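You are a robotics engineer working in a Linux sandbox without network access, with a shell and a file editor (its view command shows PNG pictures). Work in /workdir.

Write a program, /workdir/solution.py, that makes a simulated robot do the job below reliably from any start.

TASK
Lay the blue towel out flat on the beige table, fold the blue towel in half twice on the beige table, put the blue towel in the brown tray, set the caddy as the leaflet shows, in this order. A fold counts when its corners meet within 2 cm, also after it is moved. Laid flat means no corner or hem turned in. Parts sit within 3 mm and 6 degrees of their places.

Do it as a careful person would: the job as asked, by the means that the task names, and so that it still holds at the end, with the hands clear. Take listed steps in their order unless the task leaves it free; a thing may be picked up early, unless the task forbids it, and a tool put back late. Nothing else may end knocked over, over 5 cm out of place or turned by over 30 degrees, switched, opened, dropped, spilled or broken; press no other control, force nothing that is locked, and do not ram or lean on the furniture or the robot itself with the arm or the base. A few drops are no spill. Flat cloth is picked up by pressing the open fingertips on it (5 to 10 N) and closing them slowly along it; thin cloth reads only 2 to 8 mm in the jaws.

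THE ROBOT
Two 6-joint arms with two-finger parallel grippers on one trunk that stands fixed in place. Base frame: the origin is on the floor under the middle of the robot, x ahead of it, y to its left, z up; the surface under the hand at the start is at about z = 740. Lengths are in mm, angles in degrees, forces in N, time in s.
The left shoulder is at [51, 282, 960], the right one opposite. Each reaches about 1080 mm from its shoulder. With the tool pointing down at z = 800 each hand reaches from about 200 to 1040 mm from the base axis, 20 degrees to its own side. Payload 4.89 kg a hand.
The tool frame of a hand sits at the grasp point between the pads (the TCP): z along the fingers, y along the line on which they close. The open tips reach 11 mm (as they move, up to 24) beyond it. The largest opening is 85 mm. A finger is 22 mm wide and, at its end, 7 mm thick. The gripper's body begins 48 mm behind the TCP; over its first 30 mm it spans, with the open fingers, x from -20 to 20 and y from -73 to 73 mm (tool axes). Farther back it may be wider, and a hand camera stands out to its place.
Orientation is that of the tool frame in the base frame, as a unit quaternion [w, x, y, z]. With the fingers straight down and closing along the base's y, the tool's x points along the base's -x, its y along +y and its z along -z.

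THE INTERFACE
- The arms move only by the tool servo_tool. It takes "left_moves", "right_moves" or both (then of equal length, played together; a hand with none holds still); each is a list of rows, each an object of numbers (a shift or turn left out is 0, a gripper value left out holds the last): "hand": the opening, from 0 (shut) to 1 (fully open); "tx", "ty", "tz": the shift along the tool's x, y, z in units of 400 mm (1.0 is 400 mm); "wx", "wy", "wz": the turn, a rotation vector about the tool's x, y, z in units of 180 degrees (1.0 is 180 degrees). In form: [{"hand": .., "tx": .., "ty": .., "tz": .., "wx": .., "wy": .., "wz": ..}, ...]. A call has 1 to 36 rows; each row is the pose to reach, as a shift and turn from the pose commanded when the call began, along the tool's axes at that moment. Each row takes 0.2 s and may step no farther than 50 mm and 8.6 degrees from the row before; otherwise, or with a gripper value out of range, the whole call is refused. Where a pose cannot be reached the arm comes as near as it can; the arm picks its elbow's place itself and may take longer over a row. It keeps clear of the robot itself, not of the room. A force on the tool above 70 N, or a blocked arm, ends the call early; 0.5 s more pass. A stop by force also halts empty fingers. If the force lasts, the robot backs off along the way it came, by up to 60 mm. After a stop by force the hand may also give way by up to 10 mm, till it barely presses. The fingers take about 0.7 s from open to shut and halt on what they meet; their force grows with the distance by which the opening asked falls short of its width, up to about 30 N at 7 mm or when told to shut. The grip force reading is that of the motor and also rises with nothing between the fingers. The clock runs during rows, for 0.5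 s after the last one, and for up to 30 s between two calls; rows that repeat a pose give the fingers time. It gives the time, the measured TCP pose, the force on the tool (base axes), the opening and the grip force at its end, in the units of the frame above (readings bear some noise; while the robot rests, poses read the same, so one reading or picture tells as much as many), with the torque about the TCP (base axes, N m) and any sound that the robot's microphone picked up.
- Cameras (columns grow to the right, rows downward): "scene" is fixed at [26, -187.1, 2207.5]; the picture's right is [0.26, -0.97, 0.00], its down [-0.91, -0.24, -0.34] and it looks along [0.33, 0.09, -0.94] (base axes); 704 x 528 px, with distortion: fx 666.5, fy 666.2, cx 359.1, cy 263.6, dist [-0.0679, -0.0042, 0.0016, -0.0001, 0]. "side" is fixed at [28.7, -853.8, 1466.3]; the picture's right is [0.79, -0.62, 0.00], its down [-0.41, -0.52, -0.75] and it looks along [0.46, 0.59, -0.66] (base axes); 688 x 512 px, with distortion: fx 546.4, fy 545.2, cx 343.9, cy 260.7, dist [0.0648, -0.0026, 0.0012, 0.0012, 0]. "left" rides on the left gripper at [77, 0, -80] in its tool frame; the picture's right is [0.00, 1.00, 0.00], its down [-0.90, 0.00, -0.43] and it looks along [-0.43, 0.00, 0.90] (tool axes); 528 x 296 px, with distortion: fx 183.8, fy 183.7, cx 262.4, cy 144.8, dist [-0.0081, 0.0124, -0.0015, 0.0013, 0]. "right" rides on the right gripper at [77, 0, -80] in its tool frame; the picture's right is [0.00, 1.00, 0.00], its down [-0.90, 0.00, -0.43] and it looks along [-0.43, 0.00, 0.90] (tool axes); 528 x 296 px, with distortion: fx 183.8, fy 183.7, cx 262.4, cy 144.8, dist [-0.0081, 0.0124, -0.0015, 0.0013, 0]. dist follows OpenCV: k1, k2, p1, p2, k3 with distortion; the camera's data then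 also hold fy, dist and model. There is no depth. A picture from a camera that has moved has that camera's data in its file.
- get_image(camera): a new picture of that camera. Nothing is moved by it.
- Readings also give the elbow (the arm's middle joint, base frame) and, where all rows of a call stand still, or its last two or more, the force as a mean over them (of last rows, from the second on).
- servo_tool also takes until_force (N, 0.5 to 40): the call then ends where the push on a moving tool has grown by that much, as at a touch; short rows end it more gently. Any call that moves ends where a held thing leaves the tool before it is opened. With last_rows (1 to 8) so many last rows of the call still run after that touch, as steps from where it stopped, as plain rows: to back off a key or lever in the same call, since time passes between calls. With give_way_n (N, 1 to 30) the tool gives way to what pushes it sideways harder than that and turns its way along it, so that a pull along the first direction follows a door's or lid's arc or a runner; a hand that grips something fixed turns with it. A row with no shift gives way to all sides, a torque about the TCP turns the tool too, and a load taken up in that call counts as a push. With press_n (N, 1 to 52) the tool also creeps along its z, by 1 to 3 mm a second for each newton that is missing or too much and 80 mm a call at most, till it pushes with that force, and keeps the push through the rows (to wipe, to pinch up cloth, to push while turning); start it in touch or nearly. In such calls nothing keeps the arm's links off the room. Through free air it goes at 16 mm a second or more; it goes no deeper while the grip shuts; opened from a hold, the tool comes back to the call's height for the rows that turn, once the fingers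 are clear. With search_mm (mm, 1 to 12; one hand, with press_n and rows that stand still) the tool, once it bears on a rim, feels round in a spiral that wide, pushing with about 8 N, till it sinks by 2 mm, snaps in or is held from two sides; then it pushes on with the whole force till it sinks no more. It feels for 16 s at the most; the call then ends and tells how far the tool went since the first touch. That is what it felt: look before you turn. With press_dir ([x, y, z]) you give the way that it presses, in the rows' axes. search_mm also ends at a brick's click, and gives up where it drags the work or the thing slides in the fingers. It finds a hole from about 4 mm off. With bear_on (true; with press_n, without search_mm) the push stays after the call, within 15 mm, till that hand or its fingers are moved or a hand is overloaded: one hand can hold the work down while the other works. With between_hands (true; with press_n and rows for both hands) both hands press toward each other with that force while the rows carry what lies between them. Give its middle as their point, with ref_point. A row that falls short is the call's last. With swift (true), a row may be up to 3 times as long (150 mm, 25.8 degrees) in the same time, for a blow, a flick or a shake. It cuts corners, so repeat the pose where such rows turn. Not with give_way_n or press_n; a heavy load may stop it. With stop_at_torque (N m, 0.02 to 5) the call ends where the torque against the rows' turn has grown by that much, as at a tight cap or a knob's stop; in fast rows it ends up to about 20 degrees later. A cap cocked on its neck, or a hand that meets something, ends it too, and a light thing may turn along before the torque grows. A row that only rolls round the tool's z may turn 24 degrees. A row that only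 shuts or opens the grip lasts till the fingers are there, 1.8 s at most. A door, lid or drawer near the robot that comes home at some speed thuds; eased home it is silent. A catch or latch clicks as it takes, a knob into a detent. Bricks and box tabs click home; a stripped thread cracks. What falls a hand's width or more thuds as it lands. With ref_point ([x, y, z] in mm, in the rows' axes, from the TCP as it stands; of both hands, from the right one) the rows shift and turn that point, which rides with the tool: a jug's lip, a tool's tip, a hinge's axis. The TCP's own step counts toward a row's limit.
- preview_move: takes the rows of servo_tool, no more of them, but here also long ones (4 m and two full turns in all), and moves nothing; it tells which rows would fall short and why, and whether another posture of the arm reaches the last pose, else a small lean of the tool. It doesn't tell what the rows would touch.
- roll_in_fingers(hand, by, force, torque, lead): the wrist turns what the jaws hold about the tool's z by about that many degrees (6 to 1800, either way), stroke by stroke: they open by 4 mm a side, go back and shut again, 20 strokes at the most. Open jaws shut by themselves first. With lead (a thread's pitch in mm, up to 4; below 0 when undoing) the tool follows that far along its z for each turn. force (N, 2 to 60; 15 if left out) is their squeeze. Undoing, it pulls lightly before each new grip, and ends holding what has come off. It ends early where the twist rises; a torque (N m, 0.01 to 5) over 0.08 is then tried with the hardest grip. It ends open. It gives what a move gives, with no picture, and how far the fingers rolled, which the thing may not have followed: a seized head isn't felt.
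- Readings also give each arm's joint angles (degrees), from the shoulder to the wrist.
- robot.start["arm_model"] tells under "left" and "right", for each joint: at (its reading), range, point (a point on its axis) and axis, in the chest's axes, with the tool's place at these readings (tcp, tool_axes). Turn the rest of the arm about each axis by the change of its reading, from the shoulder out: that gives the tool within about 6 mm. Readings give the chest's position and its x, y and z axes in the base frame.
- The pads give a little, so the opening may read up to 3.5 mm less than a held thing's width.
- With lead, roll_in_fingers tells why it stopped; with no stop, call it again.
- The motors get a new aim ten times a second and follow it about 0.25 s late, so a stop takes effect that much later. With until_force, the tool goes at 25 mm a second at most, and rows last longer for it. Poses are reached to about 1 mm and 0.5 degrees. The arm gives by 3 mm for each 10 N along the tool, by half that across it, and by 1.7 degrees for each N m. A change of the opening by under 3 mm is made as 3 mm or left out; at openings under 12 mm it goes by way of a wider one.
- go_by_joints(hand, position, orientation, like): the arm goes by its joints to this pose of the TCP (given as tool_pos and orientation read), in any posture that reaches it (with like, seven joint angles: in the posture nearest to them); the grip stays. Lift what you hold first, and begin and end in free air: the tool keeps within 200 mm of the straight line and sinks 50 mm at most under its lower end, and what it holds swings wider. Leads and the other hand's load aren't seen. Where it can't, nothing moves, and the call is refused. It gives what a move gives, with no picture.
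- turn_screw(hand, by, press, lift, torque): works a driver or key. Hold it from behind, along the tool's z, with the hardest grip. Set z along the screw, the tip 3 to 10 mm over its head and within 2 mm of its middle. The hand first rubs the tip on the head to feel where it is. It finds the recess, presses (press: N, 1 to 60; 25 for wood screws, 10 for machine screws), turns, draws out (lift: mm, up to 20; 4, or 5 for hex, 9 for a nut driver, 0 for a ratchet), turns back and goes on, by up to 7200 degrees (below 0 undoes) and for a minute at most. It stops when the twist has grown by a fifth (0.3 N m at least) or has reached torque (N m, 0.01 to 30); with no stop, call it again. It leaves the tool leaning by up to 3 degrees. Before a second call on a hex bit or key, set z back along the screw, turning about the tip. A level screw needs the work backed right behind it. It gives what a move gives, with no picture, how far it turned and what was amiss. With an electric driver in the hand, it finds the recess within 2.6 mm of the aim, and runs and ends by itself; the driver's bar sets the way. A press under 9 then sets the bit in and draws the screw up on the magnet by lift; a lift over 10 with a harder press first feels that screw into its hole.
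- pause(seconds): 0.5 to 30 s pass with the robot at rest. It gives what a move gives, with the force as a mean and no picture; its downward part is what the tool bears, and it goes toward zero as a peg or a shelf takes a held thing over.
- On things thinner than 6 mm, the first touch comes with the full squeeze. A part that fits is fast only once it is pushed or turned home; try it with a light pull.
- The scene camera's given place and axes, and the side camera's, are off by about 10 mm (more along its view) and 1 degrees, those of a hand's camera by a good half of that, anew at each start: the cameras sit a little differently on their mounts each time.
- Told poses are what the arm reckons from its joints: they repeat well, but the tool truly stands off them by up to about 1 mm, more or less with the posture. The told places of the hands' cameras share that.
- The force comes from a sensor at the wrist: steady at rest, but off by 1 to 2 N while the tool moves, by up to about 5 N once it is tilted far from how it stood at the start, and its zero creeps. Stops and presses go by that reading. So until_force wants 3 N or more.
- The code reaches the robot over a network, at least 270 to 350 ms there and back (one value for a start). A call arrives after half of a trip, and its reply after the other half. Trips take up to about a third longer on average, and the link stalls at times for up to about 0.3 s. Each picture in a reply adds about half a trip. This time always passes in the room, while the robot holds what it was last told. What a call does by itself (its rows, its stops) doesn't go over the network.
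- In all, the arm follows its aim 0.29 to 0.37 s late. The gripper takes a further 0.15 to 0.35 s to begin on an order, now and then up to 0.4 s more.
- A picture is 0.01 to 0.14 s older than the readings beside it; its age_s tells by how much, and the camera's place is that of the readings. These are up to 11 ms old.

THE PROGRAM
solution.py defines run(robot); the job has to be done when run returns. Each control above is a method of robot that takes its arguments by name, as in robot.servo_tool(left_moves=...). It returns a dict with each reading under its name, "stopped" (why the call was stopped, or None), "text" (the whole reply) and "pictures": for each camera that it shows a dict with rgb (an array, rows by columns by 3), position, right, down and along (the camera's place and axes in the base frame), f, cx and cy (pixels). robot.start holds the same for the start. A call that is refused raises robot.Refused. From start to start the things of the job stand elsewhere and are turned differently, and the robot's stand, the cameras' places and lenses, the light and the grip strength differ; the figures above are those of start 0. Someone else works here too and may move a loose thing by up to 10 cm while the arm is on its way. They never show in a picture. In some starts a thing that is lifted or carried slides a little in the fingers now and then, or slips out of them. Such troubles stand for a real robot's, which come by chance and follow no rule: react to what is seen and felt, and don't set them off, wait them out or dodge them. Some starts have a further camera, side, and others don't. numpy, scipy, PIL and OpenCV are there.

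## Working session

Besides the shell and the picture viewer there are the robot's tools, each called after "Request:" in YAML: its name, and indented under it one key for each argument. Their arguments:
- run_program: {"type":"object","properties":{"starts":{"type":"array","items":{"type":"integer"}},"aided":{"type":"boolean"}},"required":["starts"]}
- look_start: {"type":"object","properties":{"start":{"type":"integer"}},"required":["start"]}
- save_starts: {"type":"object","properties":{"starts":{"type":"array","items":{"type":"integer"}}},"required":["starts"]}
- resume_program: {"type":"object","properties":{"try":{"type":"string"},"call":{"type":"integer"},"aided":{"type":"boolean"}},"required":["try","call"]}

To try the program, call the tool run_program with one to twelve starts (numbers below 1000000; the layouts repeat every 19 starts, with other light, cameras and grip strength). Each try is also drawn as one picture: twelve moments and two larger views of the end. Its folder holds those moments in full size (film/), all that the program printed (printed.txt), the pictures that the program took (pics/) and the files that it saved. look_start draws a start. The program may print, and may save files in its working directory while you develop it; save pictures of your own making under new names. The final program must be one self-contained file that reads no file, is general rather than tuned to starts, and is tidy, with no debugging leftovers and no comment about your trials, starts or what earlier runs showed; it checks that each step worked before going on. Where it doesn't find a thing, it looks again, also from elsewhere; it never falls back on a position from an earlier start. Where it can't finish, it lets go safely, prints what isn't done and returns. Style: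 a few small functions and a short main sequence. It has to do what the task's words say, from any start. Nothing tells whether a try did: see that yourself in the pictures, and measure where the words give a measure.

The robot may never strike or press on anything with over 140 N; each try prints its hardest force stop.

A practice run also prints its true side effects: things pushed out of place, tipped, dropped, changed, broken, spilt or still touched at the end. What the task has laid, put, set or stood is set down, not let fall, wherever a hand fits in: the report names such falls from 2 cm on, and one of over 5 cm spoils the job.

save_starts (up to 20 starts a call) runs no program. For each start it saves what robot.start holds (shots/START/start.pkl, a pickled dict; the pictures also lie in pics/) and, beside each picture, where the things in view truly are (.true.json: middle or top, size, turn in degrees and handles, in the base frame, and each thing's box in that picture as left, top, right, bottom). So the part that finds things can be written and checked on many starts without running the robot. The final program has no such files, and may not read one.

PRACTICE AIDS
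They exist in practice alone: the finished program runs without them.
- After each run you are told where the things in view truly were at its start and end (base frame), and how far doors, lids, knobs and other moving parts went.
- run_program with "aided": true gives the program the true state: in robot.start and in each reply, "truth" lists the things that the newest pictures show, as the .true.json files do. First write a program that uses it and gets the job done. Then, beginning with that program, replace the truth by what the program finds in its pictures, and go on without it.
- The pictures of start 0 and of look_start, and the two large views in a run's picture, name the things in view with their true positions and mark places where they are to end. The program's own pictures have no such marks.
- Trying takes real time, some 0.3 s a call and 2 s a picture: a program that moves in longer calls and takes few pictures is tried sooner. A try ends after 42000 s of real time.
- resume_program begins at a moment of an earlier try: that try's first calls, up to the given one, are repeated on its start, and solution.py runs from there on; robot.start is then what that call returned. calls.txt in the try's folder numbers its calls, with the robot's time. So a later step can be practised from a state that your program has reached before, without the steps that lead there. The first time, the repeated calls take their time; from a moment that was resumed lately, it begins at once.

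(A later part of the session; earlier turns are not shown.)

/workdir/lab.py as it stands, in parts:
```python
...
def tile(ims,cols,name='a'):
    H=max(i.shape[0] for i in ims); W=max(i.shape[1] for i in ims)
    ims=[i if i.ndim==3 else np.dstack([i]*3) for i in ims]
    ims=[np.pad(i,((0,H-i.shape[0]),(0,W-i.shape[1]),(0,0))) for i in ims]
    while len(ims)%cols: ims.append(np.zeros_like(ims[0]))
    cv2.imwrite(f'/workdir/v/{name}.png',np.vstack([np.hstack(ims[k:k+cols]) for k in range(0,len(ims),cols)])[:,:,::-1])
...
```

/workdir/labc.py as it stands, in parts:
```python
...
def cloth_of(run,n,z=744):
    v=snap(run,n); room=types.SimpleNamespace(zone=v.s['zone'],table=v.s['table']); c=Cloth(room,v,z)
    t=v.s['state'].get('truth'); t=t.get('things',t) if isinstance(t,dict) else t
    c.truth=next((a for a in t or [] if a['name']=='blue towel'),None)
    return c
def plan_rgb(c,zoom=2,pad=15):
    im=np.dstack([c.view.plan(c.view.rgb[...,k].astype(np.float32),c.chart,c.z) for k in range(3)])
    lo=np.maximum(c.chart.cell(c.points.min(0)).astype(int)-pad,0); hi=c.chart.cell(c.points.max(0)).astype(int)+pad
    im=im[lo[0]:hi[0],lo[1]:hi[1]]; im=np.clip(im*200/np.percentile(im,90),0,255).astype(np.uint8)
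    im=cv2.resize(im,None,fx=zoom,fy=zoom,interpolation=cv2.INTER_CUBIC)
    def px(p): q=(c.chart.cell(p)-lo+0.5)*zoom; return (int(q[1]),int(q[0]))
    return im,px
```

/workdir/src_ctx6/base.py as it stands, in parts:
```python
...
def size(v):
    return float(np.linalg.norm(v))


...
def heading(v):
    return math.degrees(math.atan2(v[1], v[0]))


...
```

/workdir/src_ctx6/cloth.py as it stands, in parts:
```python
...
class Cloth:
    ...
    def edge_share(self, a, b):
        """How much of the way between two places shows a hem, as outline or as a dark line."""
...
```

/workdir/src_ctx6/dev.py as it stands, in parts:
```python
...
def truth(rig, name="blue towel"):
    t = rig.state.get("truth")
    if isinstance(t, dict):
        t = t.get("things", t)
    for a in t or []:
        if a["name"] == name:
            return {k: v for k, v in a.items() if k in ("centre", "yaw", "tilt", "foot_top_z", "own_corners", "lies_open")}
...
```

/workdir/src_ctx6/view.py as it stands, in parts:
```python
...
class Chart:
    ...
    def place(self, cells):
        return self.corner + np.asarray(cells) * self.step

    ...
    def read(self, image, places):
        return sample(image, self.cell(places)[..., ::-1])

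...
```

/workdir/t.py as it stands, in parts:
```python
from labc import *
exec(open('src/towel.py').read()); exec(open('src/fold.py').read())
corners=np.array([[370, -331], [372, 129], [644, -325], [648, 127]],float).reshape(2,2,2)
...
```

```bash
cd /workdir; cat src/fold.py src/dev.py exp/big.py
```

```text
# ---------------------------------------------------------------- folding the towel

# For an edge of so many layers: how far in it is pinched, how far from its corner, how far it then reaches beyond
# the fingertips, and how far it lies from its crease once it is turned over on the opposite edge.
Edge = namedtuple("Edge", "layers depth shift flap length")
HEM, STRIP_END, PACKET_END = Edge(1, 41, 28, 37, 139), Edge(2, 48, 47, 50, 224), Edge(4, 48, 58, 60, None)
# The second fold makes the inner layers creep out, so the first one lays its hem this far aside.
CREEP = 12.0
END = {"right": 0, "left": 1}
# A pinched edge on its way from start to end, near the corner that it is to meet; aside leads along the edge.
Turn = namedtuple("Turn", "start end corner way aside")


def pinch_edge(room, hand, corner, inward, aside, edge):
    """Pinch all layers of an edge, with the camera over their corner. Returns where the inner finger has pinned them."""
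    shift = aside * edge.shift
    place = pinch(room, hand, corner + shift, inward, heading(aside), edge.depth, edge.layers,
                  lambda cloth: cloth.corner(corner, (inward, aside)) + shift)
    return place + inward * edge.depth


def leading(hand, place, z, way, lean, width=0):
    """The pose that has the lower fingertip over a place, with the fingers leaning along their way."""
    return fingertip_at(hand, at(place, z), -way * np.sign(lean), width, way * lean)


def swing(hand, turn, z, lean):
    """The poses that carry a pinched edge over a peak, where the cloth hangs straight down to its crease."""
    stride = turn.end - turn.start
    peak = TABLE_Z + size(stride) / 2 + 5
    return [leading(hand, turn.start + stride * run, z + (peak - z) * up, turn.way, 15 + (lean - 15) * run)
            for run, up in ((0.25, 0.5), (0.5, 1), (0.78, 0.55), (1, 0))]


def lay_edges(rig, spots, z, lean):
    """Open the hands at their (place, way) with the lower finger standing still, and draw them off the edge."""
    haul(rig, {hand: [leading(hand, place, z, way, lean)] for hand, (place, way) in spots.items()}, speed=60, hold=1)
    say(rig, "low %d" % lean, spots)
    peek(rig, "low", [*spots][-1])
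    rig.move({hand: [leading(hand, place, z, way, lean, w) for w in np.linspace(17, 72 if lean > 0 else 45, 7 if lean > 0 else 4)]
              for hand, (place, way) in spots.items()}, hold=2)
    peek(rig, "opened", [*spots][-1])
    way_out = ((0, 10), (30, 18), (35, 80)) if lean > 0 else ((42, 30), (50, 90))
    rig.move({hand: [Pose(rig.aim[hand].pos + at(way * run, up)) for run, up in way_out] for hand, (_, way) in spots.items()}, speed=70)


def edge_beyond(view, place, way, band, z):
    """How far beyond a place the towel ends along a way, over a band that runs sideways from that place."""
    steps = np.arange(-55, 55, 0.5)
    lanes = place + steps[:, None, None] * way + np.linspace(0.2, 1, 15)[:, None] * band
    blue = sample(view.masks["blue"], view.pixels(lifted(lanes, z))) > 0.5
    edge = np.median(np.where(blue, steps[:, None], -99).max(0))
    if abs(edge) > 53:
        raise Trouble("the fold is not where it should be")
    return edge


def shortfall(room, hand, turn, edge):
    """Where the lower corner now lies, and by how much the held edge would miss it: twice the fold's excess length."""
    _, _, corner, way, aside = turn
    view, z = room.look(hand), TABLE_Z + 3 * edge.layers
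    corner = corner + way * edge_beyond(view, corner, way, aside * 22, z)
    corner = corner - aside * edge_beyond(view, corner, -aside, -way * 20, z)
    crease = corner - way * edge.length
    if edge is STRIP_END:
        view = room.look_from(OTHER[hand], in_reach(OTHER[hand], crease + aside * 70 - way * 260, 300, 900), 1000)
    excess = edge_beyond(view, crease, -way, aside * 35 * edge.layers, TABLE_Z + 6 * edge.layers)
    print("SHORT", edge.layers, hand, "corner", corner, "end", turn.end, "length %.1f" % (edge.length + excess), corners_now(room.rig))
    return corner, 2 * excess


def turn_over(room, turns, edge, lean, release):
    """Swing the pinched edge over, again and again till its crease lies right, and lay it down."""
    z, back = TABLE_Z + 8 + 12 * edge.layers, dict.fromkeys(turns, [])
    for again in (True, True, True, True, False):
        paths = {hand: swing(hand, turn, z, lean) for hand, turn in turns.items()}
        haul(room.rig, {hand: back[hand] + paths[hand] for hand in turns}, speed=120, hold=1)
        better = {}
        for hand, turn in turns.items():
            corner, gap = shortfall(room, hand, turn, edge)
            drift = turn.aside * ((corner - turn.corner) @ turn.aside) * (edge is STRIP_END)
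            better[hand] = turn._replace(corner=corner, end=turn.end + drift + turn.way * np.clip(gap, -50, 50) * (0.45 + 0.22 * edge.layers))
        if not again or max(size(better[hand].end - turns[hand].end) for hand in turns) < 4.6:
            break
        turns, back = better, {hand: paths[hand][2:0:-1] for hand in turns}
    lay_edges(room.rig, {hand: (turn.end, turn.way) for hand, turn in turns.items()}, TABLE_Z + 8 + 8 * edge.layers, release)


def is_oblong(cloth, width, length):
    """Whether the folded towel has the outline that it has when its corners meet."""
    print("OBLONG?", cloth.box()[1], "%.3f" % cloth.fill(), cloth.corners().reshape(4, 2).round().tolist())
    return np.all(np.abs(cloth.box()[1] - (width, length)) < 40) and cloth.fill() > 0.8


def fold_lengthwise(room, corners, toward):
    """Lay the far hem on the near one with both hands, a little toward one hand's side. Returns the strip's corners."""
    turns = {}
    for hand in HANDS:
        (aside, way), near = sides_from(corners, 1, END[hand]), corners[0, END[hand]]
        start = pinch_edge(room, hand, corners[1, END[hand]], way, aside, HEM)
        turns[hand] = Turn(start, near + aside * (HEM.shift - SIDE[hand] * SIDE[toward] * CREEP) - way * HEM.flap, near, way, aside)
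    turn_over(room, turns, HEM, 15, 15)
    strip = see_towel(room, (3 * corners[0] + corners[1]).mean(0) / 4, 1030, 7)
    room.hem_corner = strip.corners()[0, END[toward]]
    if not is_oblong(strip, TOWEL_WIDTH / 2, TOWEL_LENGTH):
        raise Trouble("the first fold is askew")
    return strip.corners()


def fold_across(room, corners, hand):
    """Lay the strip's other end on the one on this hand's side. Returns the packet's corners."""
    way, aside = sides_from(corners, 0, END[OTHER[hand]])
    slide = -way * np.clip(65 - min(clearance(room, place + aside * 20) for place in corners[:, END[hand]]), 0, 45)
    room.stand_by(OTHER[hand])
    start = pinch_edge(room, hand, corners[0, END[OTHER[hand]]], way, aside, STRIP_END) + slide
    haul(room.rig, {hand: [leading(hand, start, TABLE_Z + 22, way, 15)]})
    corner = corners[0, END[hand]] + slide
    lean = variant("fold2", 15, -35)
    turn_over(room, {hand: Turn(start, corner + aside * STRIP_END.shift - way * STRIP_END.flap, corner, way, aside)}, STRIP_END, lean, lean)
    packet = see_towel(room, corner + aside * TOWEL_WIDTH / 4 - way * TOWEL_LENGTH / 4, 960, 12)
    room.hem_corner = packet.corners()[0, END[hand]]
    if not is_oblong(packet, TOWEL_WIDTH / 2, TOWEL_LENGTH / 2):
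        raise Trouble("the second fold is askew")
    return packet.corners()


def put_in_tray(room, corners, open_end):
    """Lift the packet by its open end, and lay it lengthwise in the tray."""
    rig, corner, (inward, aside) = room.rig, corners[0, open_end], sides_from(corners, 0, open_end)
    room.stand_by("left")
    tray = room.locate("right", TRAY, 0, 1100)
    hand, way = room.nearer_hand(corner, tray + (100, 0, 0)), along(wrap(tray[2], 180))
    room.stand_by(OTHER[hand])
    start, turn = pinch_edge(room, hand, corner, inward, aside, PACKET_END), wrap(heading(-way) - heading(inward))
    aside = along(heading(aside) + turn)
    room.hem_corner = tray[:2] + way * 122 - aside * HEM.length / 2
    end = room.hem_corner + aside * PACKET_END.shift - way * PACKET_END.flap
    haul(rig, {hand: [*(stance(hand, start + inward * run, z) for run, z in ((10, 850), (60, 940), (120, 1010))),
                      stance(hand, end - way * 180, 1010, rig.aim[hand].yaw + turn)]}, hold=2)
    peek(rig, "hung", hand)
    haul(rig, {hand: [stance(hand, end - way * run, z) for run, z in ((175, 955), (140, 925), (35, 845))]}, speed=100)
    lay_edges(rig, {hand: (end, way)}, TABLE_Z + 38, variant("tray", 15, -30))
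    packet = see_towel(room, tray[:2] - (20, 0), 1010, 17)
    room.poses[TRAY] = fit(packet.view, TRAY, tray, TABLE_Z)[:3]
    room.look_from(room.nearer_hand(room.hem_corner), room.hem_corner + (60, 0), 880, 0)
    print("IN TRAY", room.poses[TRAY], max(gap_to(room, TRAY, place) for place in packet.outline))
    if not is_oblong(packet, TOWEL_WIDTH / 2, TOWEL_LENGTH / 2) or max(gap_to(room, TRAY, place) for place in packet.outline) > -7:
        raise Trouble("the towel doesn't lie neatly in the tray")


def fold_and_stow(room, corners):
    hand = room.nearer_hand(*corners[0])
    strip = fold_lengthwise(room, corners, hand)
    put_in_tray(room, fold_across(room, strip, hand), END[hand])


def stow_towel(room):
    """Lay the towel flat, fold it twice and put it in the tray; if a step goes wrong, begin again."""
    for _ in range(ROUNDS):
        corners = lay_flat(room)
        try:
            return fold_and_stow(room, corners)
        except Trouble:
            put_down(room)
    raise Trouble("the towel could not be folded and put in the tray")
ROUNDS = 1


import pickle, sys, time as _time
sys.stdout = open("log.txt", "w", buffering=1)
np.set_printoptions(precision=1, suppress=True)
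TRUE = {"mug": "tooth mug", "bud jar": "bud jar", "jar lid": "jar lid", "soap dish": "guest soap dish", "soap": "pink guest soap", "caddy": "basin caddy", "tray": "towel tray"}
_n = [0]
def truth(rig, name="blue towel"):
    t = rig.state.get("truth")
    if isinstance(t, dict):
        t = t.get("things", t)
    for a in t or []:
        if a["name"] == name:
            return {k: v for k, v in a.items() if k in ("centre", "yaw", "tilt", "foot_top_z", "own_corners", "lies_open")}
def say(rig, tag, hands=HANDS):
    print(tag, "t=%.1f" % rig.state["time"], "stop:", rig.state["stopped"] and rig.state["stopped"][:60], *["| %s %s F %s w %.1f g %.1f" % (h[0], rig.state[h + "_tool_pos"], rig.state[h + "_contact_force"], rig.width(h), rig.state[h + "_grasp_force"]) for h in hands])
_look = Room.look
def _l(self, hand):
    view = _look(self, hand)
    _n[0] += 1
    f = sys._getframe(1)
    while f.f_code.co_name in ("look_from", "overviews", "<listcomp>", "<genexpr>"):
        f = f.f_back
    tag = f.f_code.co_name.replace("_", "")
    st = {k: v for k, v in self.rig.state.items() if k not in ("pictures", "arm_model")}
    pickle.dump({"pics": {hand: self.rig.state["pictures"][hand]}, "state": st, "mount": self.mounts[hand], "zone": self.zone, "table": self.table,
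                 "poses": {s.name: (p, self.feet[s]) for s, p in self.poses.items()}}, open("s%03d_%s.pkl" % (_n[0], tag), "wb"))
    print("LOOK", _n[0], tag, hand, "t=%.1f" % st["time"], *([corners_now(self.rig)] if tag in ("seetowel", "layfromtip", "putintray") else []))
    return view
Room.look = _l
_settle = Rig.settle
def _s(self, goals, pressed):
    why = _settle(self, goals, pressed)
    if why and "force on the tool changed" not in why:
        print("WHY t=%.1f" % self.state["time"], why, {h: (g.pos.round(), round(float(g.yaw)), g.lean.round(), self.position(h), self.state[h + "_joint angles"]) for h, g in goals.items()})
    return why
Rig.settle = _s
_init = Trouble.__init__
def _t(self, *a):
    print("TROUBLE", *a)
    _init(self, *a)
Trouble.__init__ = _t
def corners_now(rig):
    t = truth(rig)
    return t and (" ".join("(%d,%d,%d)" % tuple(c) for c in t.get("own_corners", [])), t.get("lies_open"))
def peek(rig, tag, cam=None):
    cam = cam or ("side" if "side" in rig.robot.start["pictures"] else "scene")
    pic = rig.picture(cam)
    _n[0] += 1
    st = {k: v for k, v in rig.state.items() if k not in ("pictures", "arm_model")}
    pickle.dump({"pics": {cam: pic}, "state": st}, open("s%03d_%s.pkl" % (_n[0], tag), "wb"))
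    print("PEEK", _n[0], tag, cam, "t=%.1f" % st["time"], corners_now(rig))
_rng = np.random.default_rng()
def variant(tag, *choices):
    c = FORCED.get(tag, choices[_rng.integers(len(choices))])
    print("VARIANT", tag, c)
    return c
FORCED = {}


class TimeUp(Exception):
    pass
_see = see_towel
def see_towel(room, place, z, thickness=4):
    if thickness == 4 and room.rig.state["time"] > 1000:
        raise TimeUp
    return _see(room, place, z, thickness)


def towel_round(room):
    try:
        print("ROUND t=%.0f" % room.rig.state["time"])
        fold_and_stow(room, lay_flat(room))
        print("STOWED")
    except Trouble:
        put_down(room)


def run(robot):
    import traceback
    room = Room(robot)
    try:
        survey(room)
        print("SURVEY", room.table, room.zone)
        clear_the_zone(room)
        towel_round(room)
        with contextlib.suppress(Trouble):
            room.stand_by("right")
            room.locate("left", CADDY, 0, 940)
            for shape in PARTS:
                set_part(room, shape)
            print("PARTS DONE t=%.0f" % room.rig.state["time"])
        room.rig.go("left", width=OPEN)
        for _ in range(6):
            towel_round(room)
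    except (Trouble, TimeUp):
        pass
    except Exception:
        print("CRASH", traceback.format_exc())
```

```bash
cd /workdir; cat src/parts.py; sed -n 1,128p src/shapes.py
```

```text
# ---------------------------------------------------------------- the caddy's parts

# span: what the jaws close on; tips: the fingertips' height above the foot; turn: the hand's yaw from the part's
# length; side: how far to the hand's left the part's middle lies; play: how much wider the jaws open.
Grip = namedtuple("Grip", "span tips turn side play")
GRIPS = {MUG: Grip(56, 48, 0, 0, 20), JAR: Grip(48, 34, 0, 0, 20), LID: Grip(15, 15, 0, 0, 20),
         DISH: Grip(4, 13, 0, 27, 20), SOAP: Grip(73, 13, 90, 0, 12)}
SEAT_DEPTH = 10.0


def hand_place(shape, pose, yaw):
    return pose[:2] - across(along(yaw)) * GRIPS[shape].side


def hand_height(shape, foot):
    return foot + GRIPS[shape].tips + tip_reach(GRIPS[shape].span)


def relief(room, without):
    """A chart of the table's left side, and how high things stand at and close around its places."""
    chart = Chart(room.post("left"), 600, 3.0)
    heights = np.full(chart.grid.shape[:2], TABLE_Z)
    for shape in {CADDY, *PARTS} - {without}:
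        outline = cv2.convexHull(chart.cell(footprint(room, shape))[:, ::-1].round().astype(np.int32))
        heights = np.maximum(heights, cv2.fillConvexPoly(np.zeros_like(heights), outline, room.feet[shape] + shape.height))
    return chart, ndimage.grey_dilation(heights, 5)


def hand_points(shape, play):
    """The underside of fingers and knuckles, from the foot of the part between them."""
    grip = GRIPS[shape]
    jaw = (grip.span + play) / 2
    return np.concatenate([lifted(np.mgrid[-x:x:5j, -y:y:15j].reshape(2, -1).T - (0, grip.side), z)
                           for x, y, z in ((11, jaw + 8, grip.tips), (20, jaw + 33, grip.tips + 25))])


def best_yaw(room, shape, wish):
    """A yaw that suits the part, leaves the fingers room and is near the wished one."""
    pose, (chart, heights) = room.poses[shape], relief(room, shape)
    yaws = np.arange(-90, 91, 15) if shape.round else wrap(pose[2] + GRIPS[shape].turn + np.array([0, 180]))

    def cost(yaw):
        points = posed(hand_points(shape, GRIPS[shape].play), at(pose, yaw), room.feet[shape])
        return np.sum(chart.read(heights, points) > points[:, 2]) + abs(yaw - wish) / 100
    return min((yaw for yaw in yaws if abs(yaw) <= 120), key=cost)


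def pick(room, shape, wish):
    """Take a part with the left hand."""
    rig, grip = room.rig, GRIPS[shape]
    for _ in range(5):
        yaw = best_yaw(room, shape, wish)
        pose, foot = room.locate("left", shape, yaw, room.feet[shape] + shape.height + 80), room.feet[shape]
        yaw = best_yaw(room, shape, yaw)
        place = hand_place(shape, pose, yaw)
        rig.go("left", at(place, foot + shape.height + 32), yaw, np.zeros(2), grip.span + grip.play, hold=1)
        if is_gone(room.look("left"), shape, pose, foot):
            continue
        if not rig.go("left", at(place, hand_height(shape, foot)), until_force=6):
            rig.go("left", width=grip.span + 4, jaw_speed=50)
            rig.go("left", width=max(grip.span - 12, 0))
            say(rig, "grip " + shape.name, ["left"])
            if holds(rig, shape):
                return
            rig.go("left", width=grip.span + grip.play)
        say(rig, "nogrip %.1f" % hand_height(shape, foot), ["left"])
        rig.go("left", at(place, foot + shape.height + 80))
    raise Trouble(f"the {shape.name} could not be gripped")


def holds(rig, shape):
    return max(GRIPS[shape].span - 6, 1.5) < rig.width("left") < GRIPS[shape].span + 4


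def low_way(room, shape, start, end):
    """The way between two poses (x, y, yaw) that keeps a part lowest, as poses and heights of its foot."""
    chart, heights = relief(room, shape)
    body = lifted(posed(shape.points, (0, 0, GRIPS[shape].turn), 0)[:, :2], 0)
    bulk, ways = np.r_[body, body / 2, hand_points(shape, 0)], []
    for shift in itertools.product(range(-120, 121, 30), repeat=2):
        via = (start + end) / 2 + at(shift, 0)
        over_table = np.all(via[:2] > room.table[0] + 50) and np.all(via[:2] < (room.poses[CADDY][0] + 30, room.table[1, 1] - 50))
        if not any(shift) or over_table and via[1] > min(start[1], end[1]) and 330 < distance("left", via) < 880:
            poses = np.r_[np.linspace(start, via, 12, endpoint=False), np.linspace(via, end, 13)]
            points = np.array([posed(bulk, pose, 0) for pose in poses])
            feet = ndimage.maximum_filter1d((chart.read(heights, points) - points[..., 2]).max(1), 3) + 10
            ways.append((np.sum((feet - TABLE_Z) ** 2) * (size((via - start)[:2]) + size((end - via)[:2])), poses, feet))
    return min(ways, key=lambda way: way[0])[1:]


def carry(room, shape, target, yaw):
    """Bring the held part over its target. Returns whether it arrived there in the hand."""
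    rig = room.rig
    poses, feet = low_way(room, shape, held_pose(rig, shape), at(target, yaw))
    path = [Pose(at(hand_place(shape, pose, pose[2]), hand_height(shape, foot)), pose[2]) for pose, foot in zip(poses, feet)]
    print("CARRY", shape.name, poses[12], (feet - TABLE_Z).round())
    return not rig.move({"left": path}, speed=120, hold=1) and holds(rig, shape)


def held_pose(rig, shape):
    """Where the part in the left hand is, and the hand's yaw."""
    aim = rig.aim["left"]
    return at(aim.pos[:2] + across(along(aim.yaw)) * GRIPS[shape].side, aim.yaw)


def lower(room, shape, foot):
    """Lower the held part till it touches. Returns by how much its foot then stands above this height."""
    rig = room.rig
    rest = at(rig.aim["left"].pos, hand_height(shape, foot))
    rig.go("left", at(rest, min(rest[2] + 24, rig.aim["left"].pos[2])), speed=120)
    rig.go("left", rest - UP * 6, speed=20, until_force=4)
    say(rig, "down %.1f" % (rig.position("left")[2] - rest[2]), ["left"])
    return rig.position("left")[2] - rest[2]


def insert(room, shape, foot):
    """Lower the held part into its seat, and feel for that if it stops on the rim. Returns whether it is in."""
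    rig, gap = room.rig, lower(room, shape, foot)
    if 3.5 < gap < SEAT_DEPTH + 4 and shape is not SOAP:
        rig.go("left", hold=2, press_n=8, search_mm=5)
        gap = rig.position("left")[2] - hand_height(shape, foot)
        say(rig, "sought %.1f" % gap, ["left"])
        print(rig.state["text"].split("\n")[0][:300])
    return abs(gap) < 3.5


def release(room, shape, pose, foot):
    rig = room.rig
    rig.go("left", width=min(GRIPS[shape].span + 12, OPEN), jaw_speed=60, hold=1)
    rig.go("left", at(rig.aim["left"].pos, max(foot + shape.height + 80, rig.aim["left"].pos[2])), speed=150)
    room.poses[shape], room.feet[shape] = pose, foot


def set_down(room, shape, pose, yaw):
    """Stand the held part on the table; if it has left the hand, note where that was."""
    if holds(room.rig, shape) and carry(room, shape, pose, yaw):
        lower(room, shape, TABLE_Z)
    release(room, shape, at(held_pose(room.rig, shape), pose[2]), TABLE_Z)


def zone_border(room, shape):
    """The least y at which a part is out of the way of the towel and of the hands that work on it."""
    return room.zone[1] + (355 if shape.height > 40 else 325)


def parking_place(room, shape):
    """The roomiest spot of bare table beyond the towel's zone that the left arm reaches well."""
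    view = next(room.overviews("left"))
    chart = Chart(room.post("left"), 400, 5.0)
    bare = view.plan(view.masks["beige"], chart, TABLE_Z) > 0.5
    x, y = np.moveaxis(chart.grid, -1, 0)
    gaps = ndimage.distance_transform_edt(bare | (y < zone_border(room, shape) - 20)) * chart.step
    reach = np.linalg.norm(chart.grid - ARM_BASE["left"], axis=-1)
    fits = (y > zone_border(room, shape) + 10 + shape.length / 2) & (x < footprint(room, CADDY)[:, 0].max()) & (reach > 310) & (reach < 850)
    merit = np.where(fits, np.minimum(gaps, 75) - np.linalg.norm(chart.grid - room.poses[shape][:2], axis=-1) / 100, 0)
    if merit.max() < shape.length / 2:
        raise Trouble(f"there is no room to put the {shape.name} aside")
    return chart.place(np.unravel_index(merit.argmax(), merit.shape))


def clear_the_zone(room):
    """Put the parts that stand in the towel's way aside."""
    for shape in PARTS * 3:
        if footprint(room, shape)[:, 1].min() < zone_border(room, shape):
            place = parking_place(room, shape)
            pick(room, shape, 0)
            set_down(room, shape, at(place, room.poses[shape][2]), room.rig.aim["left"].yaw)


def seat(room, shape):
    """Where the leaflet puts a part: its pose, the height of its foot, and the yaw of the hand that sets it."""
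    caddy, floor = room.poses[CADDY], TABLE_Z + CADDY.height - SEAT_DEPTH
    yaw = wrap(caddy[2])
    offset = {MUG: MUG_SEAT, JAR: JAR_SEAT, LID: JAR_SEAT, DISH: DISH_SEAT, SOAP: DISH_SEAT}[shape]
    foot = floor + {LID: JAR.height - 7, SOAP: 12}.get(shape, 0)
    return at(caddy[:2] + along(yaw) * offset, yaw - 90), foot, yaw - 90 * (shape is DISH)


def caddy_stands(room):
    """Whether the caddy's long sides are still where they were last seen."""
    view, old = room.look("left"), room.poses[CADDY]
    new = fit(view, CADDY, old, TABLE_Z)
    print("HOVER", new[:3] - old, agreement(view, CADDY, new, TABLE_Z))
    return agreement(view, CADDY, new, TABLE_Z) > 0.2 and abs((new[:2] - old[:2]) @ across(along(old[2]))) < 3 and abs(new[2] - old[2]) < 2


def is_seated(room, shape):
    """Look at the caddy, and tell whether the part sits in its place."""
    room.locate("left", CADDY, 0, 940)
    target, foot, _ = seat(room, shape)
    view = room.look_from("left", target, 940, 0)
    if shape is LID:
        print("SET lid", np.mean(view.masks["brown"][covered(view, LID, target, foot) > 0]))
        return np.mean(view.masks["brown"][covered(view, LID, target, foot) > 0]) > 0.8
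    pose = spot([view], shape, target, 20, foot)
    print("SET", shape.name, "off", pose is not None and (pose - target).round(1), spot.share, "target", target.round(1), truth(room.rig, TRUE[shape.name]), truth(room.rig, TRUE["caddy"]))
    return pose is not None and size((pose - target)[:2]) < 3 and (shape.round or abs(pose[2] - target[2]) < 5)


def set_part(room, shape):
    """Put a part in its place in the caddy; if it doesn't go in, stand it back and take it anew."""
    for _ in range(6):
        target, foot, yaw = seat(room, shape)
        pick(room, shape, yaw)
        origin, origin_yaw = room.poses[shape], room.rig.aim["left"].yaw
        if carry(room, shape, target, yaw) and caddy_stands(room) and insert(room, shape, foot):
            release(room, shape, target, foot)
        else:
            set_down(room, shape, origin, origin_yaw)
        if is_seated(room, shape):
            room.poses[shape], room.feet[shape], _ = seat(room, shape)
            return
    raise Trouble(f"the {shape.name} could not be set in its place")


# ---------------------------------------------------------------- rigid things

def ring(length, width, radius, z):
    """A rounded rectangle at height z, its length along x."""
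    angles = np.radians(np.arange(4)[:, None] * 90 + np.linspace(0, 90, 9))
    corners = np.array([(1, 1), (-1, 1), (-1, -1), (1, -1)])[:, None] * (length / 2 - radius, width / 2 - radius)
    return lifted((corners + radius * np.stack([np.cos(angles), np.sin(angles)], -1)).reshape(-1, 2), z)


class Shape:
    """A thing's colour and its hull, as rings (length, width, corner radius, height) above its foot."""

    def __init__(self, name, colour, *rings):
        self.name, self.colour = name, colour
        self.points = np.concatenate([ring(*r) for r in rings])
        self.length, self.width, _, self.height = np.max(rings, 0)
        self.round = self.length == self.width


MUG = Shape("mug", "white", (54, 54, 27, 2), (56, 56, 28, 20), (56, 56, 28, 88))
JAR = Shape("bud jar", "teal", (45, 45, 22.5, 2), (48, 48, 24, 40), (48, 48, 24, 70))
LID = Shape("jar lid", "brown", (48, 48, 24, 7), (48, 48, 24, 12.5), (15, 15, 7.5, 29))
DISH = Shape("soap dish", "white", (85, 55, 17, 4), (88, 58, 19, 22))
SOAP = Shape("soap", "pink", (63, 33, 12, 0), (73, 43, 18, 7), (73, 43, 18, 20), (63, 33, 12, 24))
CADDY = Shape("caddy", "brown", (234, 110, 1, 0), (234, 110, 1, 18))
TRAY = Shape("tray", "brown", (310, 220, 10, 5), (310, 220, 10, 35))
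MUG_SEAT, JAR_SEAT, DISH_SEAT = 77.5, 0.0, -77.0
RIM = 100


def posed(points, pose, foot):
    cos, sin = along(pose[2])
    return points @ np.array([[cos, sin, 0], [-sin, cos, 0], [0, 0, 1]]) + at(pose, foot)


def silhouette(view, shape, pose, foot):
    """The points of a shape that make its outline in this view, as far as the view is clear."""
    pixels = view.pixels(posed(shape.points, pose, foot))
    hull = cv2.convexHull(pixels.astype(np.float32), returnPoints=False)[:, 0]
    hull = np.r_[hull, hull[0]]
    run = np.r_[0, np.cumsum(np.linalg.norm(np.diff(pixels[hull], axis=0), axis=1))]
    points = np.stack([np.interp(np.linspace(0, run[-1], RIM, endpoint=False), run, c) for c in shape.points[hull].T], -1)
    return points[sample(view.clear, view.pixels(posed(points, pose, foot))) > 0.99]


def misfit(view, shape, points, pose, foot):
    """By how many pixels these outline points miss the edge of the thing's colour; pose[3] allows for blur."""
    return sample(view.edges(shape.colour), view.pixels(posed(points, pose, foot))) - pose[3]


def best_fit(residuals_for, values):
    """Robust least squares from coarse to fine; the outlines are renewed for each round."""
    for scale in (4.0, 1.5, 0.7):
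        values = optimize.least_squares(residuals_for(values), values, loss="cauchy", f_scale=scale, max_nfev=25, xtol=1e-5).x
    return values


def fit(view, shape, guess, foot):
    """The pose (x, y, turn) near the guess that suits the picture best, and the blur that goes with it."""
    def residuals_for(start):
        points = silhouette(view, shape, start, foot)
        return lambda pose: np.r_[(pose - [*start[:3], 0]) * (0.02, 0.02, 0.02, 0.8), misfit(view, shape, points, pose, foot)]
    return best_fit(residuals_for, np.array([*guess[:3], 0.0]))


def agreement(view, shape, pose, foot):
    """The share of the thing's outline that the view bears out."""
    gaps = misfit(view, shape, silhouette(view, shape, pose, foot), pose, foot)
    inside = covered(view, shape, pose, foot) * view.clear > 0
    likely = abs(pose[3]) < 2.5 and np.sum(view.masks[shape.colour] & inside) > 0.25 * inside.sum()
    return np.sum(np.abs(gaps) < 1.2) / RIM * likely


def covered(view, shape, pose, foot):
    """The pixels that a thing would cover."""
    hull = cv2.convexHull(view.pixels(posed(shape.points, pose, foot)).round().astype(np.int32))
    return cv2.fillConvexPoly(np.zeros(view.clear.shape, np.uint8), hull, 1)


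def blobs(view, shape, foot):
    """Rough poses of the patches that have the thing's colour and about its size."""
    labels = ndimage.label(view.edges(shape.colour) < -1)[0]
    for label in np.flatnonzero(np.bincount(labels.ravel())[1:] > 30) + 1:
        pixels = np.argwhere(labels == label)[:, ::-1]
        middle, sides, turn = cv2.minAreaRect(view.on_level(pixels, foot + shape.height / 2).astype(np.float32))
        guess = np.array([*middle, turn + 90 * (sides[0] < sides[1])])
        if 0.4 < len(pixels) / (covered(view, shape, guess, foot).sum() + 1) < 1.6:
            yield guess


def spot(views, shape, near, within, foot=TABLE_Z, least=0.65):
    """Search views for a thing near a pose. Returns its pose, or None."""
    poses = [fit(view, shape, guess, foot) for view in views for guess in [near, *blobs(view, shape, foot)]
             if size(guess[:2] - near[:2]) < within]
    shares = [sorted(agreement(view, shape, pose, foot) for view in views)[-3:] for pose in poses]
    best = np.argmax(np.sum(shares, 1))
    spot.share = shares[best]
    if max(shares[best]) < least:
        return None
    return at(poses[best], near[2] + wrap(poses[best][2] - near[2], 180))


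def is_gone(view, shape, pose, foot):
    """Whether bare table shows where the thing should be."""
    inside = cv2.erode(covered(view, shape, pose, foot), np.ones((5, 5))) * view.clear > 0
    return np.sum(inside & view.masks["beige"]) > 0.2 * inside.sum()


def facing_the_mug(view, caddy):
    """The caddy's pose with its x toward the mug's recess: the rims of the recesses are dark."""
    def rim_light(pose):
        rim = ring(DISH.width, DISH.length, 19, CADDY.height) + (DISH_SEAT, 0, 0)
        light = view.rgb.mean(-1)
        return np.mean(sample(ndimage.grey_opening(-light, 9) + light, view.pixels(posed(rim, pose, TABLE_Z))))
    return min((caddy, caddy + (0, 0, 180)), key=rim_light)


def mount_error(views, shape, guess):
    """How a hand camera truly sits: the shift and turn with which all its views agree on a thing. None if they don't."""
    def residuals_for(start):
        rims = [silhouette(view.mounted(start[:6]), shape, start[6:], TABLE_Z) for view in views]
        return lambda x: np.concatenate([x[:6] / (6, 6, 6, 0.6, 0.6, 0.6), (x - start) * 0.02] + [
            misfit(view.mounted(x[:6]), shape, rim, x[6:], TABLE_Z) for view, rim in zip(views, rims)])
    values = best_fit(residuals_for, np.r_[np.zeros(6), guess, 0])
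    mount_error.info = np.mean(np.abs(residuals_for(values)(values)) < 1), values[9]
    return values[:6] if np.mean(np.abs(residuals_for(values)(values)) < 1) > 0.8 else None
```

```bash
cd /workdir; cat cz.py; cat lab.py labc.py | head -70; python3 su.py '027*' | cut -c1-420
```

```text
# close-ups around the true corners in the look that follows a fold
import sys,re
from labc import *
ims=[]
for d in sorted(glob.glob('runs/'+sys.argv[1])):
    run=d.split('/')[-1]; L=[l.split() for l in open(d+'/log.txt') if l.split()]; want=None
    for i,w in enumerate(L):
        if w[0]=='SHORT': want=w[1]
        if w[0]=='TROUBLE': want=None
        if w[0]=='LOOK' and w[2]=='pinch' and want==sys.argv[2]:
            want=None
            try: v=snap(run,int(w[1]))
            except IndexError: continue
            t=v.s['state']['truth']; t=t.get('things',t) if isinstance(t,dict) else t
            C=np.array([a for a in t if a['name']=='blue towel'][0]['own_corners'],float)
            C=C[np.linalg.norm((C-v.origin)[:,:2],axis=1)<150]; C=C[C[:,2].argsort()]
            m=v.pixels(C.mean(0)).astype(int); R=45
            im=np.pad(v.rgb,((R,R),(R,R),(0,0)))[m[1]+15:m[1]+2*R+15,m[0]:m[0]+2*R]
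            im=np.clip(im*(210./np.percentile(im,90)),0,255).astype(np.uint8); im=cv2.resize(im,None,fx=3.4,fy=3.4,interpolation=cv2.INTER_CUBIC)
            for k,p in enumerate(v.pixels(C)): cv2.circle(im,tuple(((p-m+(R,R-15)+0.5)*3.4).astype(int).tolist()),2,[(255,0,0),(0,255,0),(255,255,0),(255,0,255)][k],-1)
            cv2.putText(im,run[-2:]+' z'+str((C[:,2]-740).astype(int)),(2,12),0,0.45,(255,255,255),1); ims.append(im)
tile(ims,6)
import pickle,glob,sys,json,time
exec(open('/workdir/src/base.py').read()); exec(open('/workdir/src/view.py').read()); exec(open('/workdir/src/shapes.py').read())
TR=pickle.load(open('/workdir/truth.pkl','rb'))
def snaps(run,tag=None):
    out=[]
    for f in sorted(glob.glob(f'/workdir/runs/{run}/s[0-9]*.pkl')):
        if tag is None or f.split('/')[-1][5:-4] in tag.split(','): out.append(pickle.load(open(f,'rb')))
    return out
def views(run,tag,cam): return [View(s["pics"][cam],s["state"][cam+"_gripper_width"] if cam in HANDS else None).mounted(s.get("mount",np.zeros(6))) for s in snaps(run,tag) if cam in s['pics']]
def tile(ims,cols,name='a'):
    H=max(i.shape[0] for i in ims); W=max(i.shape[1] for i in ims)
    ims=[i if i.ndim==3 else np.dstack([i]*3) for i in ims]
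    ims=[np.pad(i,((0,H-i.shape[0]),(0,W-i.shape[1]),(0,0))) for i in ims]
    while len(ims)%cols: ims.append(np.zeros_like(ims[0]))
    cv2.imwrite(f'/workdir/v/{name}.png',np.vstack([np.hstack(ims[k:k+cols]) for k in range(0,len(ims),cols)])[:,:,::-1])
S9=[1,4,5,8,9,12,14,15,16,18]
np.set_printoptions(precision=2,suppress=True,linewidth=200)
COL={'beige':(200,180,120),'white':(255,255,255),'teal':(0,200,150),'brown':(130,60,0),'pink':(255,100,200),'blue':(0,60,255)}
def painted(v):
    o=np.zeros_like(v.rgb)
    for n,c in COL.items(): o[v.masks[n]]=c
    return o

NM={'mug':('tooth mug',MUG),'jar':('bud jar',JAR),'lid':('jar lid',LID),'dish':('guest soap dish',DISH),'soap':('pink guest soap',SOAP),'caddy':('basin caddy',CADDY),'tray':('towel tray',TRAY)}
def true_pose(k,tag):
    t=TR[k][NM[tag][0]]; return np.array([*t['centre'][:2],t['yaw']+(90 if tag in('dish','soap','tray') else 0)])
def snap(run,n):
    s=pickle.load(open(glob.glob(f'/workdir/runs/{run}/s%03d_*.pkl'%n)[0],'rb')); cam=list(s['pics'])[0]
    v=View(s["pics"][cam],s["state"][cam+"_gripper_width"] if cam in HANDS else None).mounted(s.get('mount',np.zeros(6))); v.s=s; return v
from lab import *
import types
for f in ('room','parts','cloth'): exec(open('/workdir/src/%s.py'%f).read())
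def cloth_of(run,n,z=744):
    v=snap(run,n); room=types.SimpleNamespace(zone=v.s['zone'],table=v.s['table']); c=Cloth(room,v,z)
    t=v.s['state'].get('truth'); t=t.get('things',t) if isinstance(t,dict) else t
    c.truth=next((a for a in t or [] if a['name']=='blue towel'),None)
    return c
def plan_rgb(c,zoom=2,pad=15):
    im=np.dstack([c.view.plan(c.view.rgb[...,k].astype(np.float32),c.chart,c.z) for k in range(3)])
    lo=np.maximum(c.chart.cell(c.points.min(0)).astype(int)-pad,0); hi=c.chart.cell(c.points.max(0)).astype(int)+pad
    im=im[lo[0]:hi[0],lo[1]:hi[1]]; im=np.clip(im*200/np.percentile(im,90),0,255).astype(np.uint8)
    im=cv2.resize(im,None,fx=zoom,fy=zoom,interpolation=cv2.INTER_CUBIC)
    def px(p): q=(c.chart.cell(p)-lo+0.5)*zoom; return (int(q[1]),int(q[0]))
    return im,px
027_start38 
  R142: [0.31] tip tr289 T543 [0.45] T418 [1.02] s1:137.0 s1:140.5 <17,8> v15 s2:239.0 !right_arm_fell! 
  R571: <20,37> [0.52] peel tr245 T520 [0.61] T494 [0.59] tip tr222 T534 [0.57] T403 [1.02] s1:139.5 s1:137.0 <10,19> v15 s2:235.0 !right_arm_fell! 
  R917: [0.50] peel tr244 T524 [0.53] T381
027_start39 
  R105: [0.27] tip tr281 T529 [0.62] T509 [0.58] tip trNone [0.59] tip !right_arm_fell! !right_arm_fell! !right_arm_fell! [0.59] tip !right_arm_fell! !right_arm_fell! [0.59] tip tr287 T542 [0.48] T422 [0.92] T434 [1.02] s1:139.5 s1:141.5 <13,13> v-35 s2:233.0 s2:231.5 s2:226.5 <<16>> v-30 !right_arm_fell! !right_arm_fell! !right_arm_fell! 
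  R638: !right_arm_fell! [0.29] peel tr301 T516 [0.60] T396 [1.00] T401 [1.01] T409 [0.82] tip tr251 T426 !towel_is_not! [0.71] tip tr298 T535
027_start41 
  R115: [0.28] tip tr251 T526 [0.55] T379 [0.70] tip tr243 T514 [0.58] T410 [1.02] s1:134.0 s1:130.5 s1:139.5 s1:138.5 <6,9> v15 s2:240.0 !right_arm_fell! 
  R666: <42,9> [0.54] peel !towel_slipped_out! [0.49] peel tr291 T443 [0.67] T391 [0.68] tip tr151 [0.49] tip tr227 T520 [0.31] T442 [0.63] tip tr296 T513
027_start42 
  R135: [0.29] tip tr161 [0.42] tip tr262 T514 [0.62] T468 [0.55] tip tr270 T504 [0.55] T386 [1.00] s1:135.0 s1:132.0 s1:139.0 s1:139.0 <17,14> v-35 s2:233.0 s2:229.0 s2:225.0 <<22>> v-30 <<22>> STOWED 
  R778: <<22>> [0.31] peel !towel_is_not! <<38>> <<38>> [0.23] peel tr148 [0.46] tip tr270 T499 [0.59] T488
027_start43 
  R138: [0.30] tip tr251 T500 [0.64] tip tr292 T518 [0.62] T402 [0.97] T376 [0.73] tip tr225 T484 [0.61] T412 [0.83] T429 [0.94] T417 [1.00] T421 [1.01] tip tr293 T525 !towel_could_not! 
  R898: [0.53] tip trNone [0.64] tr132 !towel_slipped_out!
027_start45 
  R143: [0.26] tip tr264 T516 [0.62] tip tr198 [0.43] tip tr251 T508 [0.56] T414 [1.03] s1:131.5 s1:139.5 s1:138.5 s1:142.5 s1:140.0 s1:143.0 s1:141.0 s1:142.0 <9,4> v-35 s2:233.0 s2:229.0 s2:230.0 s2:232.0 s2:221.0 <<18>> !is_no_room! 
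  R842: <<18>> <<18>> [0.27] peel tr236 T401 [0.50] T414 [1.03] s1:140.0 s1:145.5 s1:140.5 s1:143.0 s1:140.0 s1:143.0 s1:140.0 s1:143.0 s1:139.5 s1:142.0 <11,4> v-35 s2:236.0 s2:230.0 s2:229.0 s2:231.0 s2:231.0 <<19>> !is_no_room! 
  R1148:
027_start46 
  R114: [0.26] tip tr215 T463 [0.47] !right_arm_fell! [0.48] tip tr229 T504 [0.57] T484 [0.53] tip tr242 T530 [0.61] T396 [0.87] !fingers_catch_no! [0.87] !fingers_catch_no! [0.88] !fingers_catch_no! [0.88] !fingers_catch_no! !towel_could_not! 
  R1004:
027_start49 
  R139: [0.25] tip tr250 T481 [0.56] T395 [1.02] s1:136.5 s1:142.5 s1:138.0 s1:142.0 <13,4> v-35 s2:229.0 s2:229.0 s2:230.0 s2:228.5 s2:228.0 <<21>> v-30 <<16>> STOWED 
  R633: <<16>> [0.31] peel tr9 !towel_slipped_out! <<69>> <<69>> [0.25] tip tr179 [0.39] tip tr288 T554 [0.49] T398 [1.01] T405 [1.02] s1:128.5 s1:144.0 s1:137.5 s1:144.5 s1:139.5 s1:142.5 s1:140.5 s1:140.5 <8,8> v-35 s2:230.5 s2:229.0 s2:228.5 s2:227.0 s2:228.5 <<18>> v-30 <<29>> STOWED 
  R1114:
027_start50 
  R110: [0.28] tip tr298 T552 [0.58] T428 [1.00] T418 [1.03] s1:137.0 s1:142.0 <18,16> v15 s2:239.0 !right_arm_fell! 
  R603: <6,35> [0.53] peel tr240 T405 <33,23> [0.49] T377 [0.96] T407 [1.02] s1:137.5 s1:134.5 s1:140.0 s1:139.5 <4,13> v-35 s2:233.5 s2:233.5 s2:233.5 s2:236.5 s2:239.5 <<19>> !is_no_room! 
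  R944: <<19>> <<19>> [0.27] peel !towel_is_not!
027_start52 
  R136: [0.33] tip tr253 T436 [0.70] T403 [1.01] s1:141.0 s1:139.0 <19,9> v-35 s2:238.0 s2:229.0 s2:234.5 s2:223.0 <<27>> !is_no_room! 
  R562: <<27>> [0.28] peel tr206 [0.40] tip trNone [0.35] tip tr245 T518 [0.59] T409 [0.98] tip tr257 T520 [0.44] T517 [0.45] tip tr241 T484 [0.58] !fingers_catch_no!
027_start53 
  R140: [0.29] tip tr179 [0.35] tip tr187 [0.39] tip tr250 T517 [0.36] T488 [0.38] tip tr280 T494 [0.62] T387 [0.93] !right_arm_fell! [0.94] !right_arm_fell! [0.95] !right_arm_fell! [0.97] !right_arm_fell! !towel_could_not! 
  R776: [0.98] !right_arm_fell! [0.99] !right_arm_fell! [1.00] !right_arm_fell! [1.01] !right_arm_fell! [1.01] s1:139.5 s1:139.0 <12,21> v15 s2:243.0 !right_arm_fell! 
  R1006:
027_start56 
  R136: [0.30] tip tr87 [0.44] tip tr201 <48,32> [0.53] tip tr275 T520 [0.47] T409 [0.38] tip tr189 [0.34] tip tr188 [0.47] tip tr287 T540 [0.51] T398 [0.41] tip tr204 [0.41] tip tr246 T499 !towel_could_not! 
  R846: [0.76] T405 [1.01] s1:139.0 s1:140.0 <19,8> v15 s2:235.0 !left_arm_fell! 
  R1002:
```

```bash
cd /workdir; cat > t1.py <<'EOF'
from labc import *
exec(open('src/towel.py').read())
ims=[]
for s,n in ((39,31),(42,39),(46,43),(52,123),(53,44),(41,40)):
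    try: c=cloth_of('027_start%d'%s,n)
    except Exception as e: print(s,n,e); continue
    im,px=plan_rgb(c,2)
    tips=sorted(c.tips(0.42),key=lambda t:t.place[1])
    for i,t in enumerate(tips): cv2.circle(im,px(t.place),4,(255,0,0),1); cv2.putText(im,'%d %.2f'%(i,t.share),px(t.place),0,0.45,(255,255,255),1)
    for k,p in enumerate(c.truth['own_corners']): cv2.circle(im,px(np.array(p[:2])),3,(0,255,0),-1); cv2.putText(im,'ABCD'[k]+str(int(p[2]-740)),px(np.array(p[:2])+(14,0)),0,0.45,(0,255,0),1)
    cv2.putText(im,str(s),(2,12),0,0.5,(0,0,0),1); ims.append(im)
    print(s,[(i,j,round(size(a.place-b.place)),round(heading(b.place-a.place)-90),round(c.edge_share(a.place,b.place),2)) for (i,a),(j,b) in itertools.combinations(enumerate(tips),2) if size(a.place-b.place)>330])
tile(ims,3)
EOF
python3 t1.py
```

```text
39 [(0, 2, 438, -30, np.float64(0.72)), (0, 3, 479, 3, np.float64(0.9)), (1, 3, 416, 25, np.float64(0.43))]
42 [(0, 2, 444, 2, np.float64(0.93)), (1, 2, 435, 37, np.float64(0.59))]
46 [(0, 2, 425, -38, np.float64(0.68)), (0, 3, 465, -3, np.float64(0.88)), (1, 3, 443, 16, np.float64(0.65))]
52 [(0, 2, 435, -26, np.float64(0.55)), (0, 3, 468, 1, np.float64(0.79)), (1, 2, 366, -30, np.float64(0.47)), (1, 3, 394, 2, np.float64(1.0))]
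53 [(0, 2, 403, -23, np.float64(1.0)), (0, 3, 460, 5, np.float64(0.87)), (1, 3, 357, 3, np.float64(0.87))]
41 40 'zone'
```

View /workdir/v/a.png

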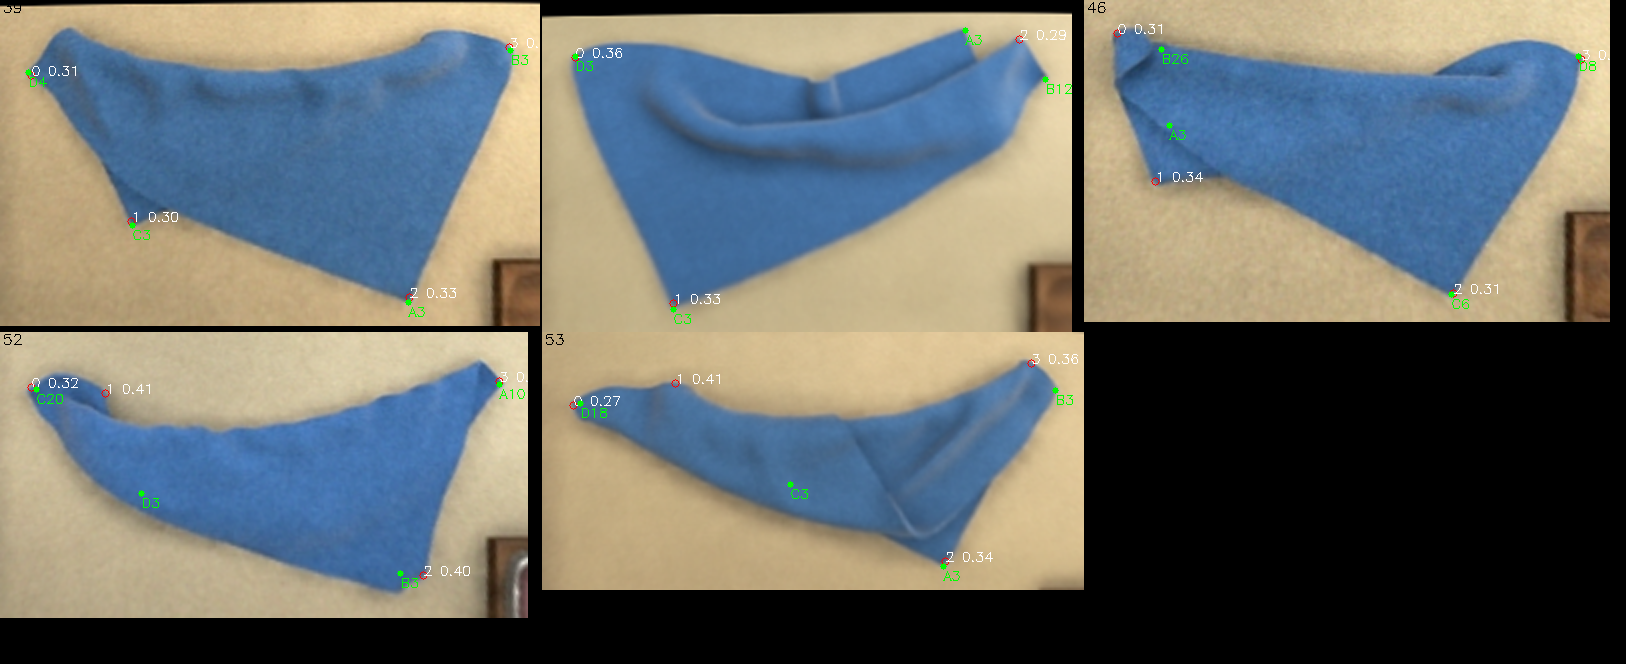

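```bash
cd /workdir; python3 cz.py '027*' 1; cp v/a.png v/b.png; python3 cz.py '027*' 2
```

```text
(no output)
```

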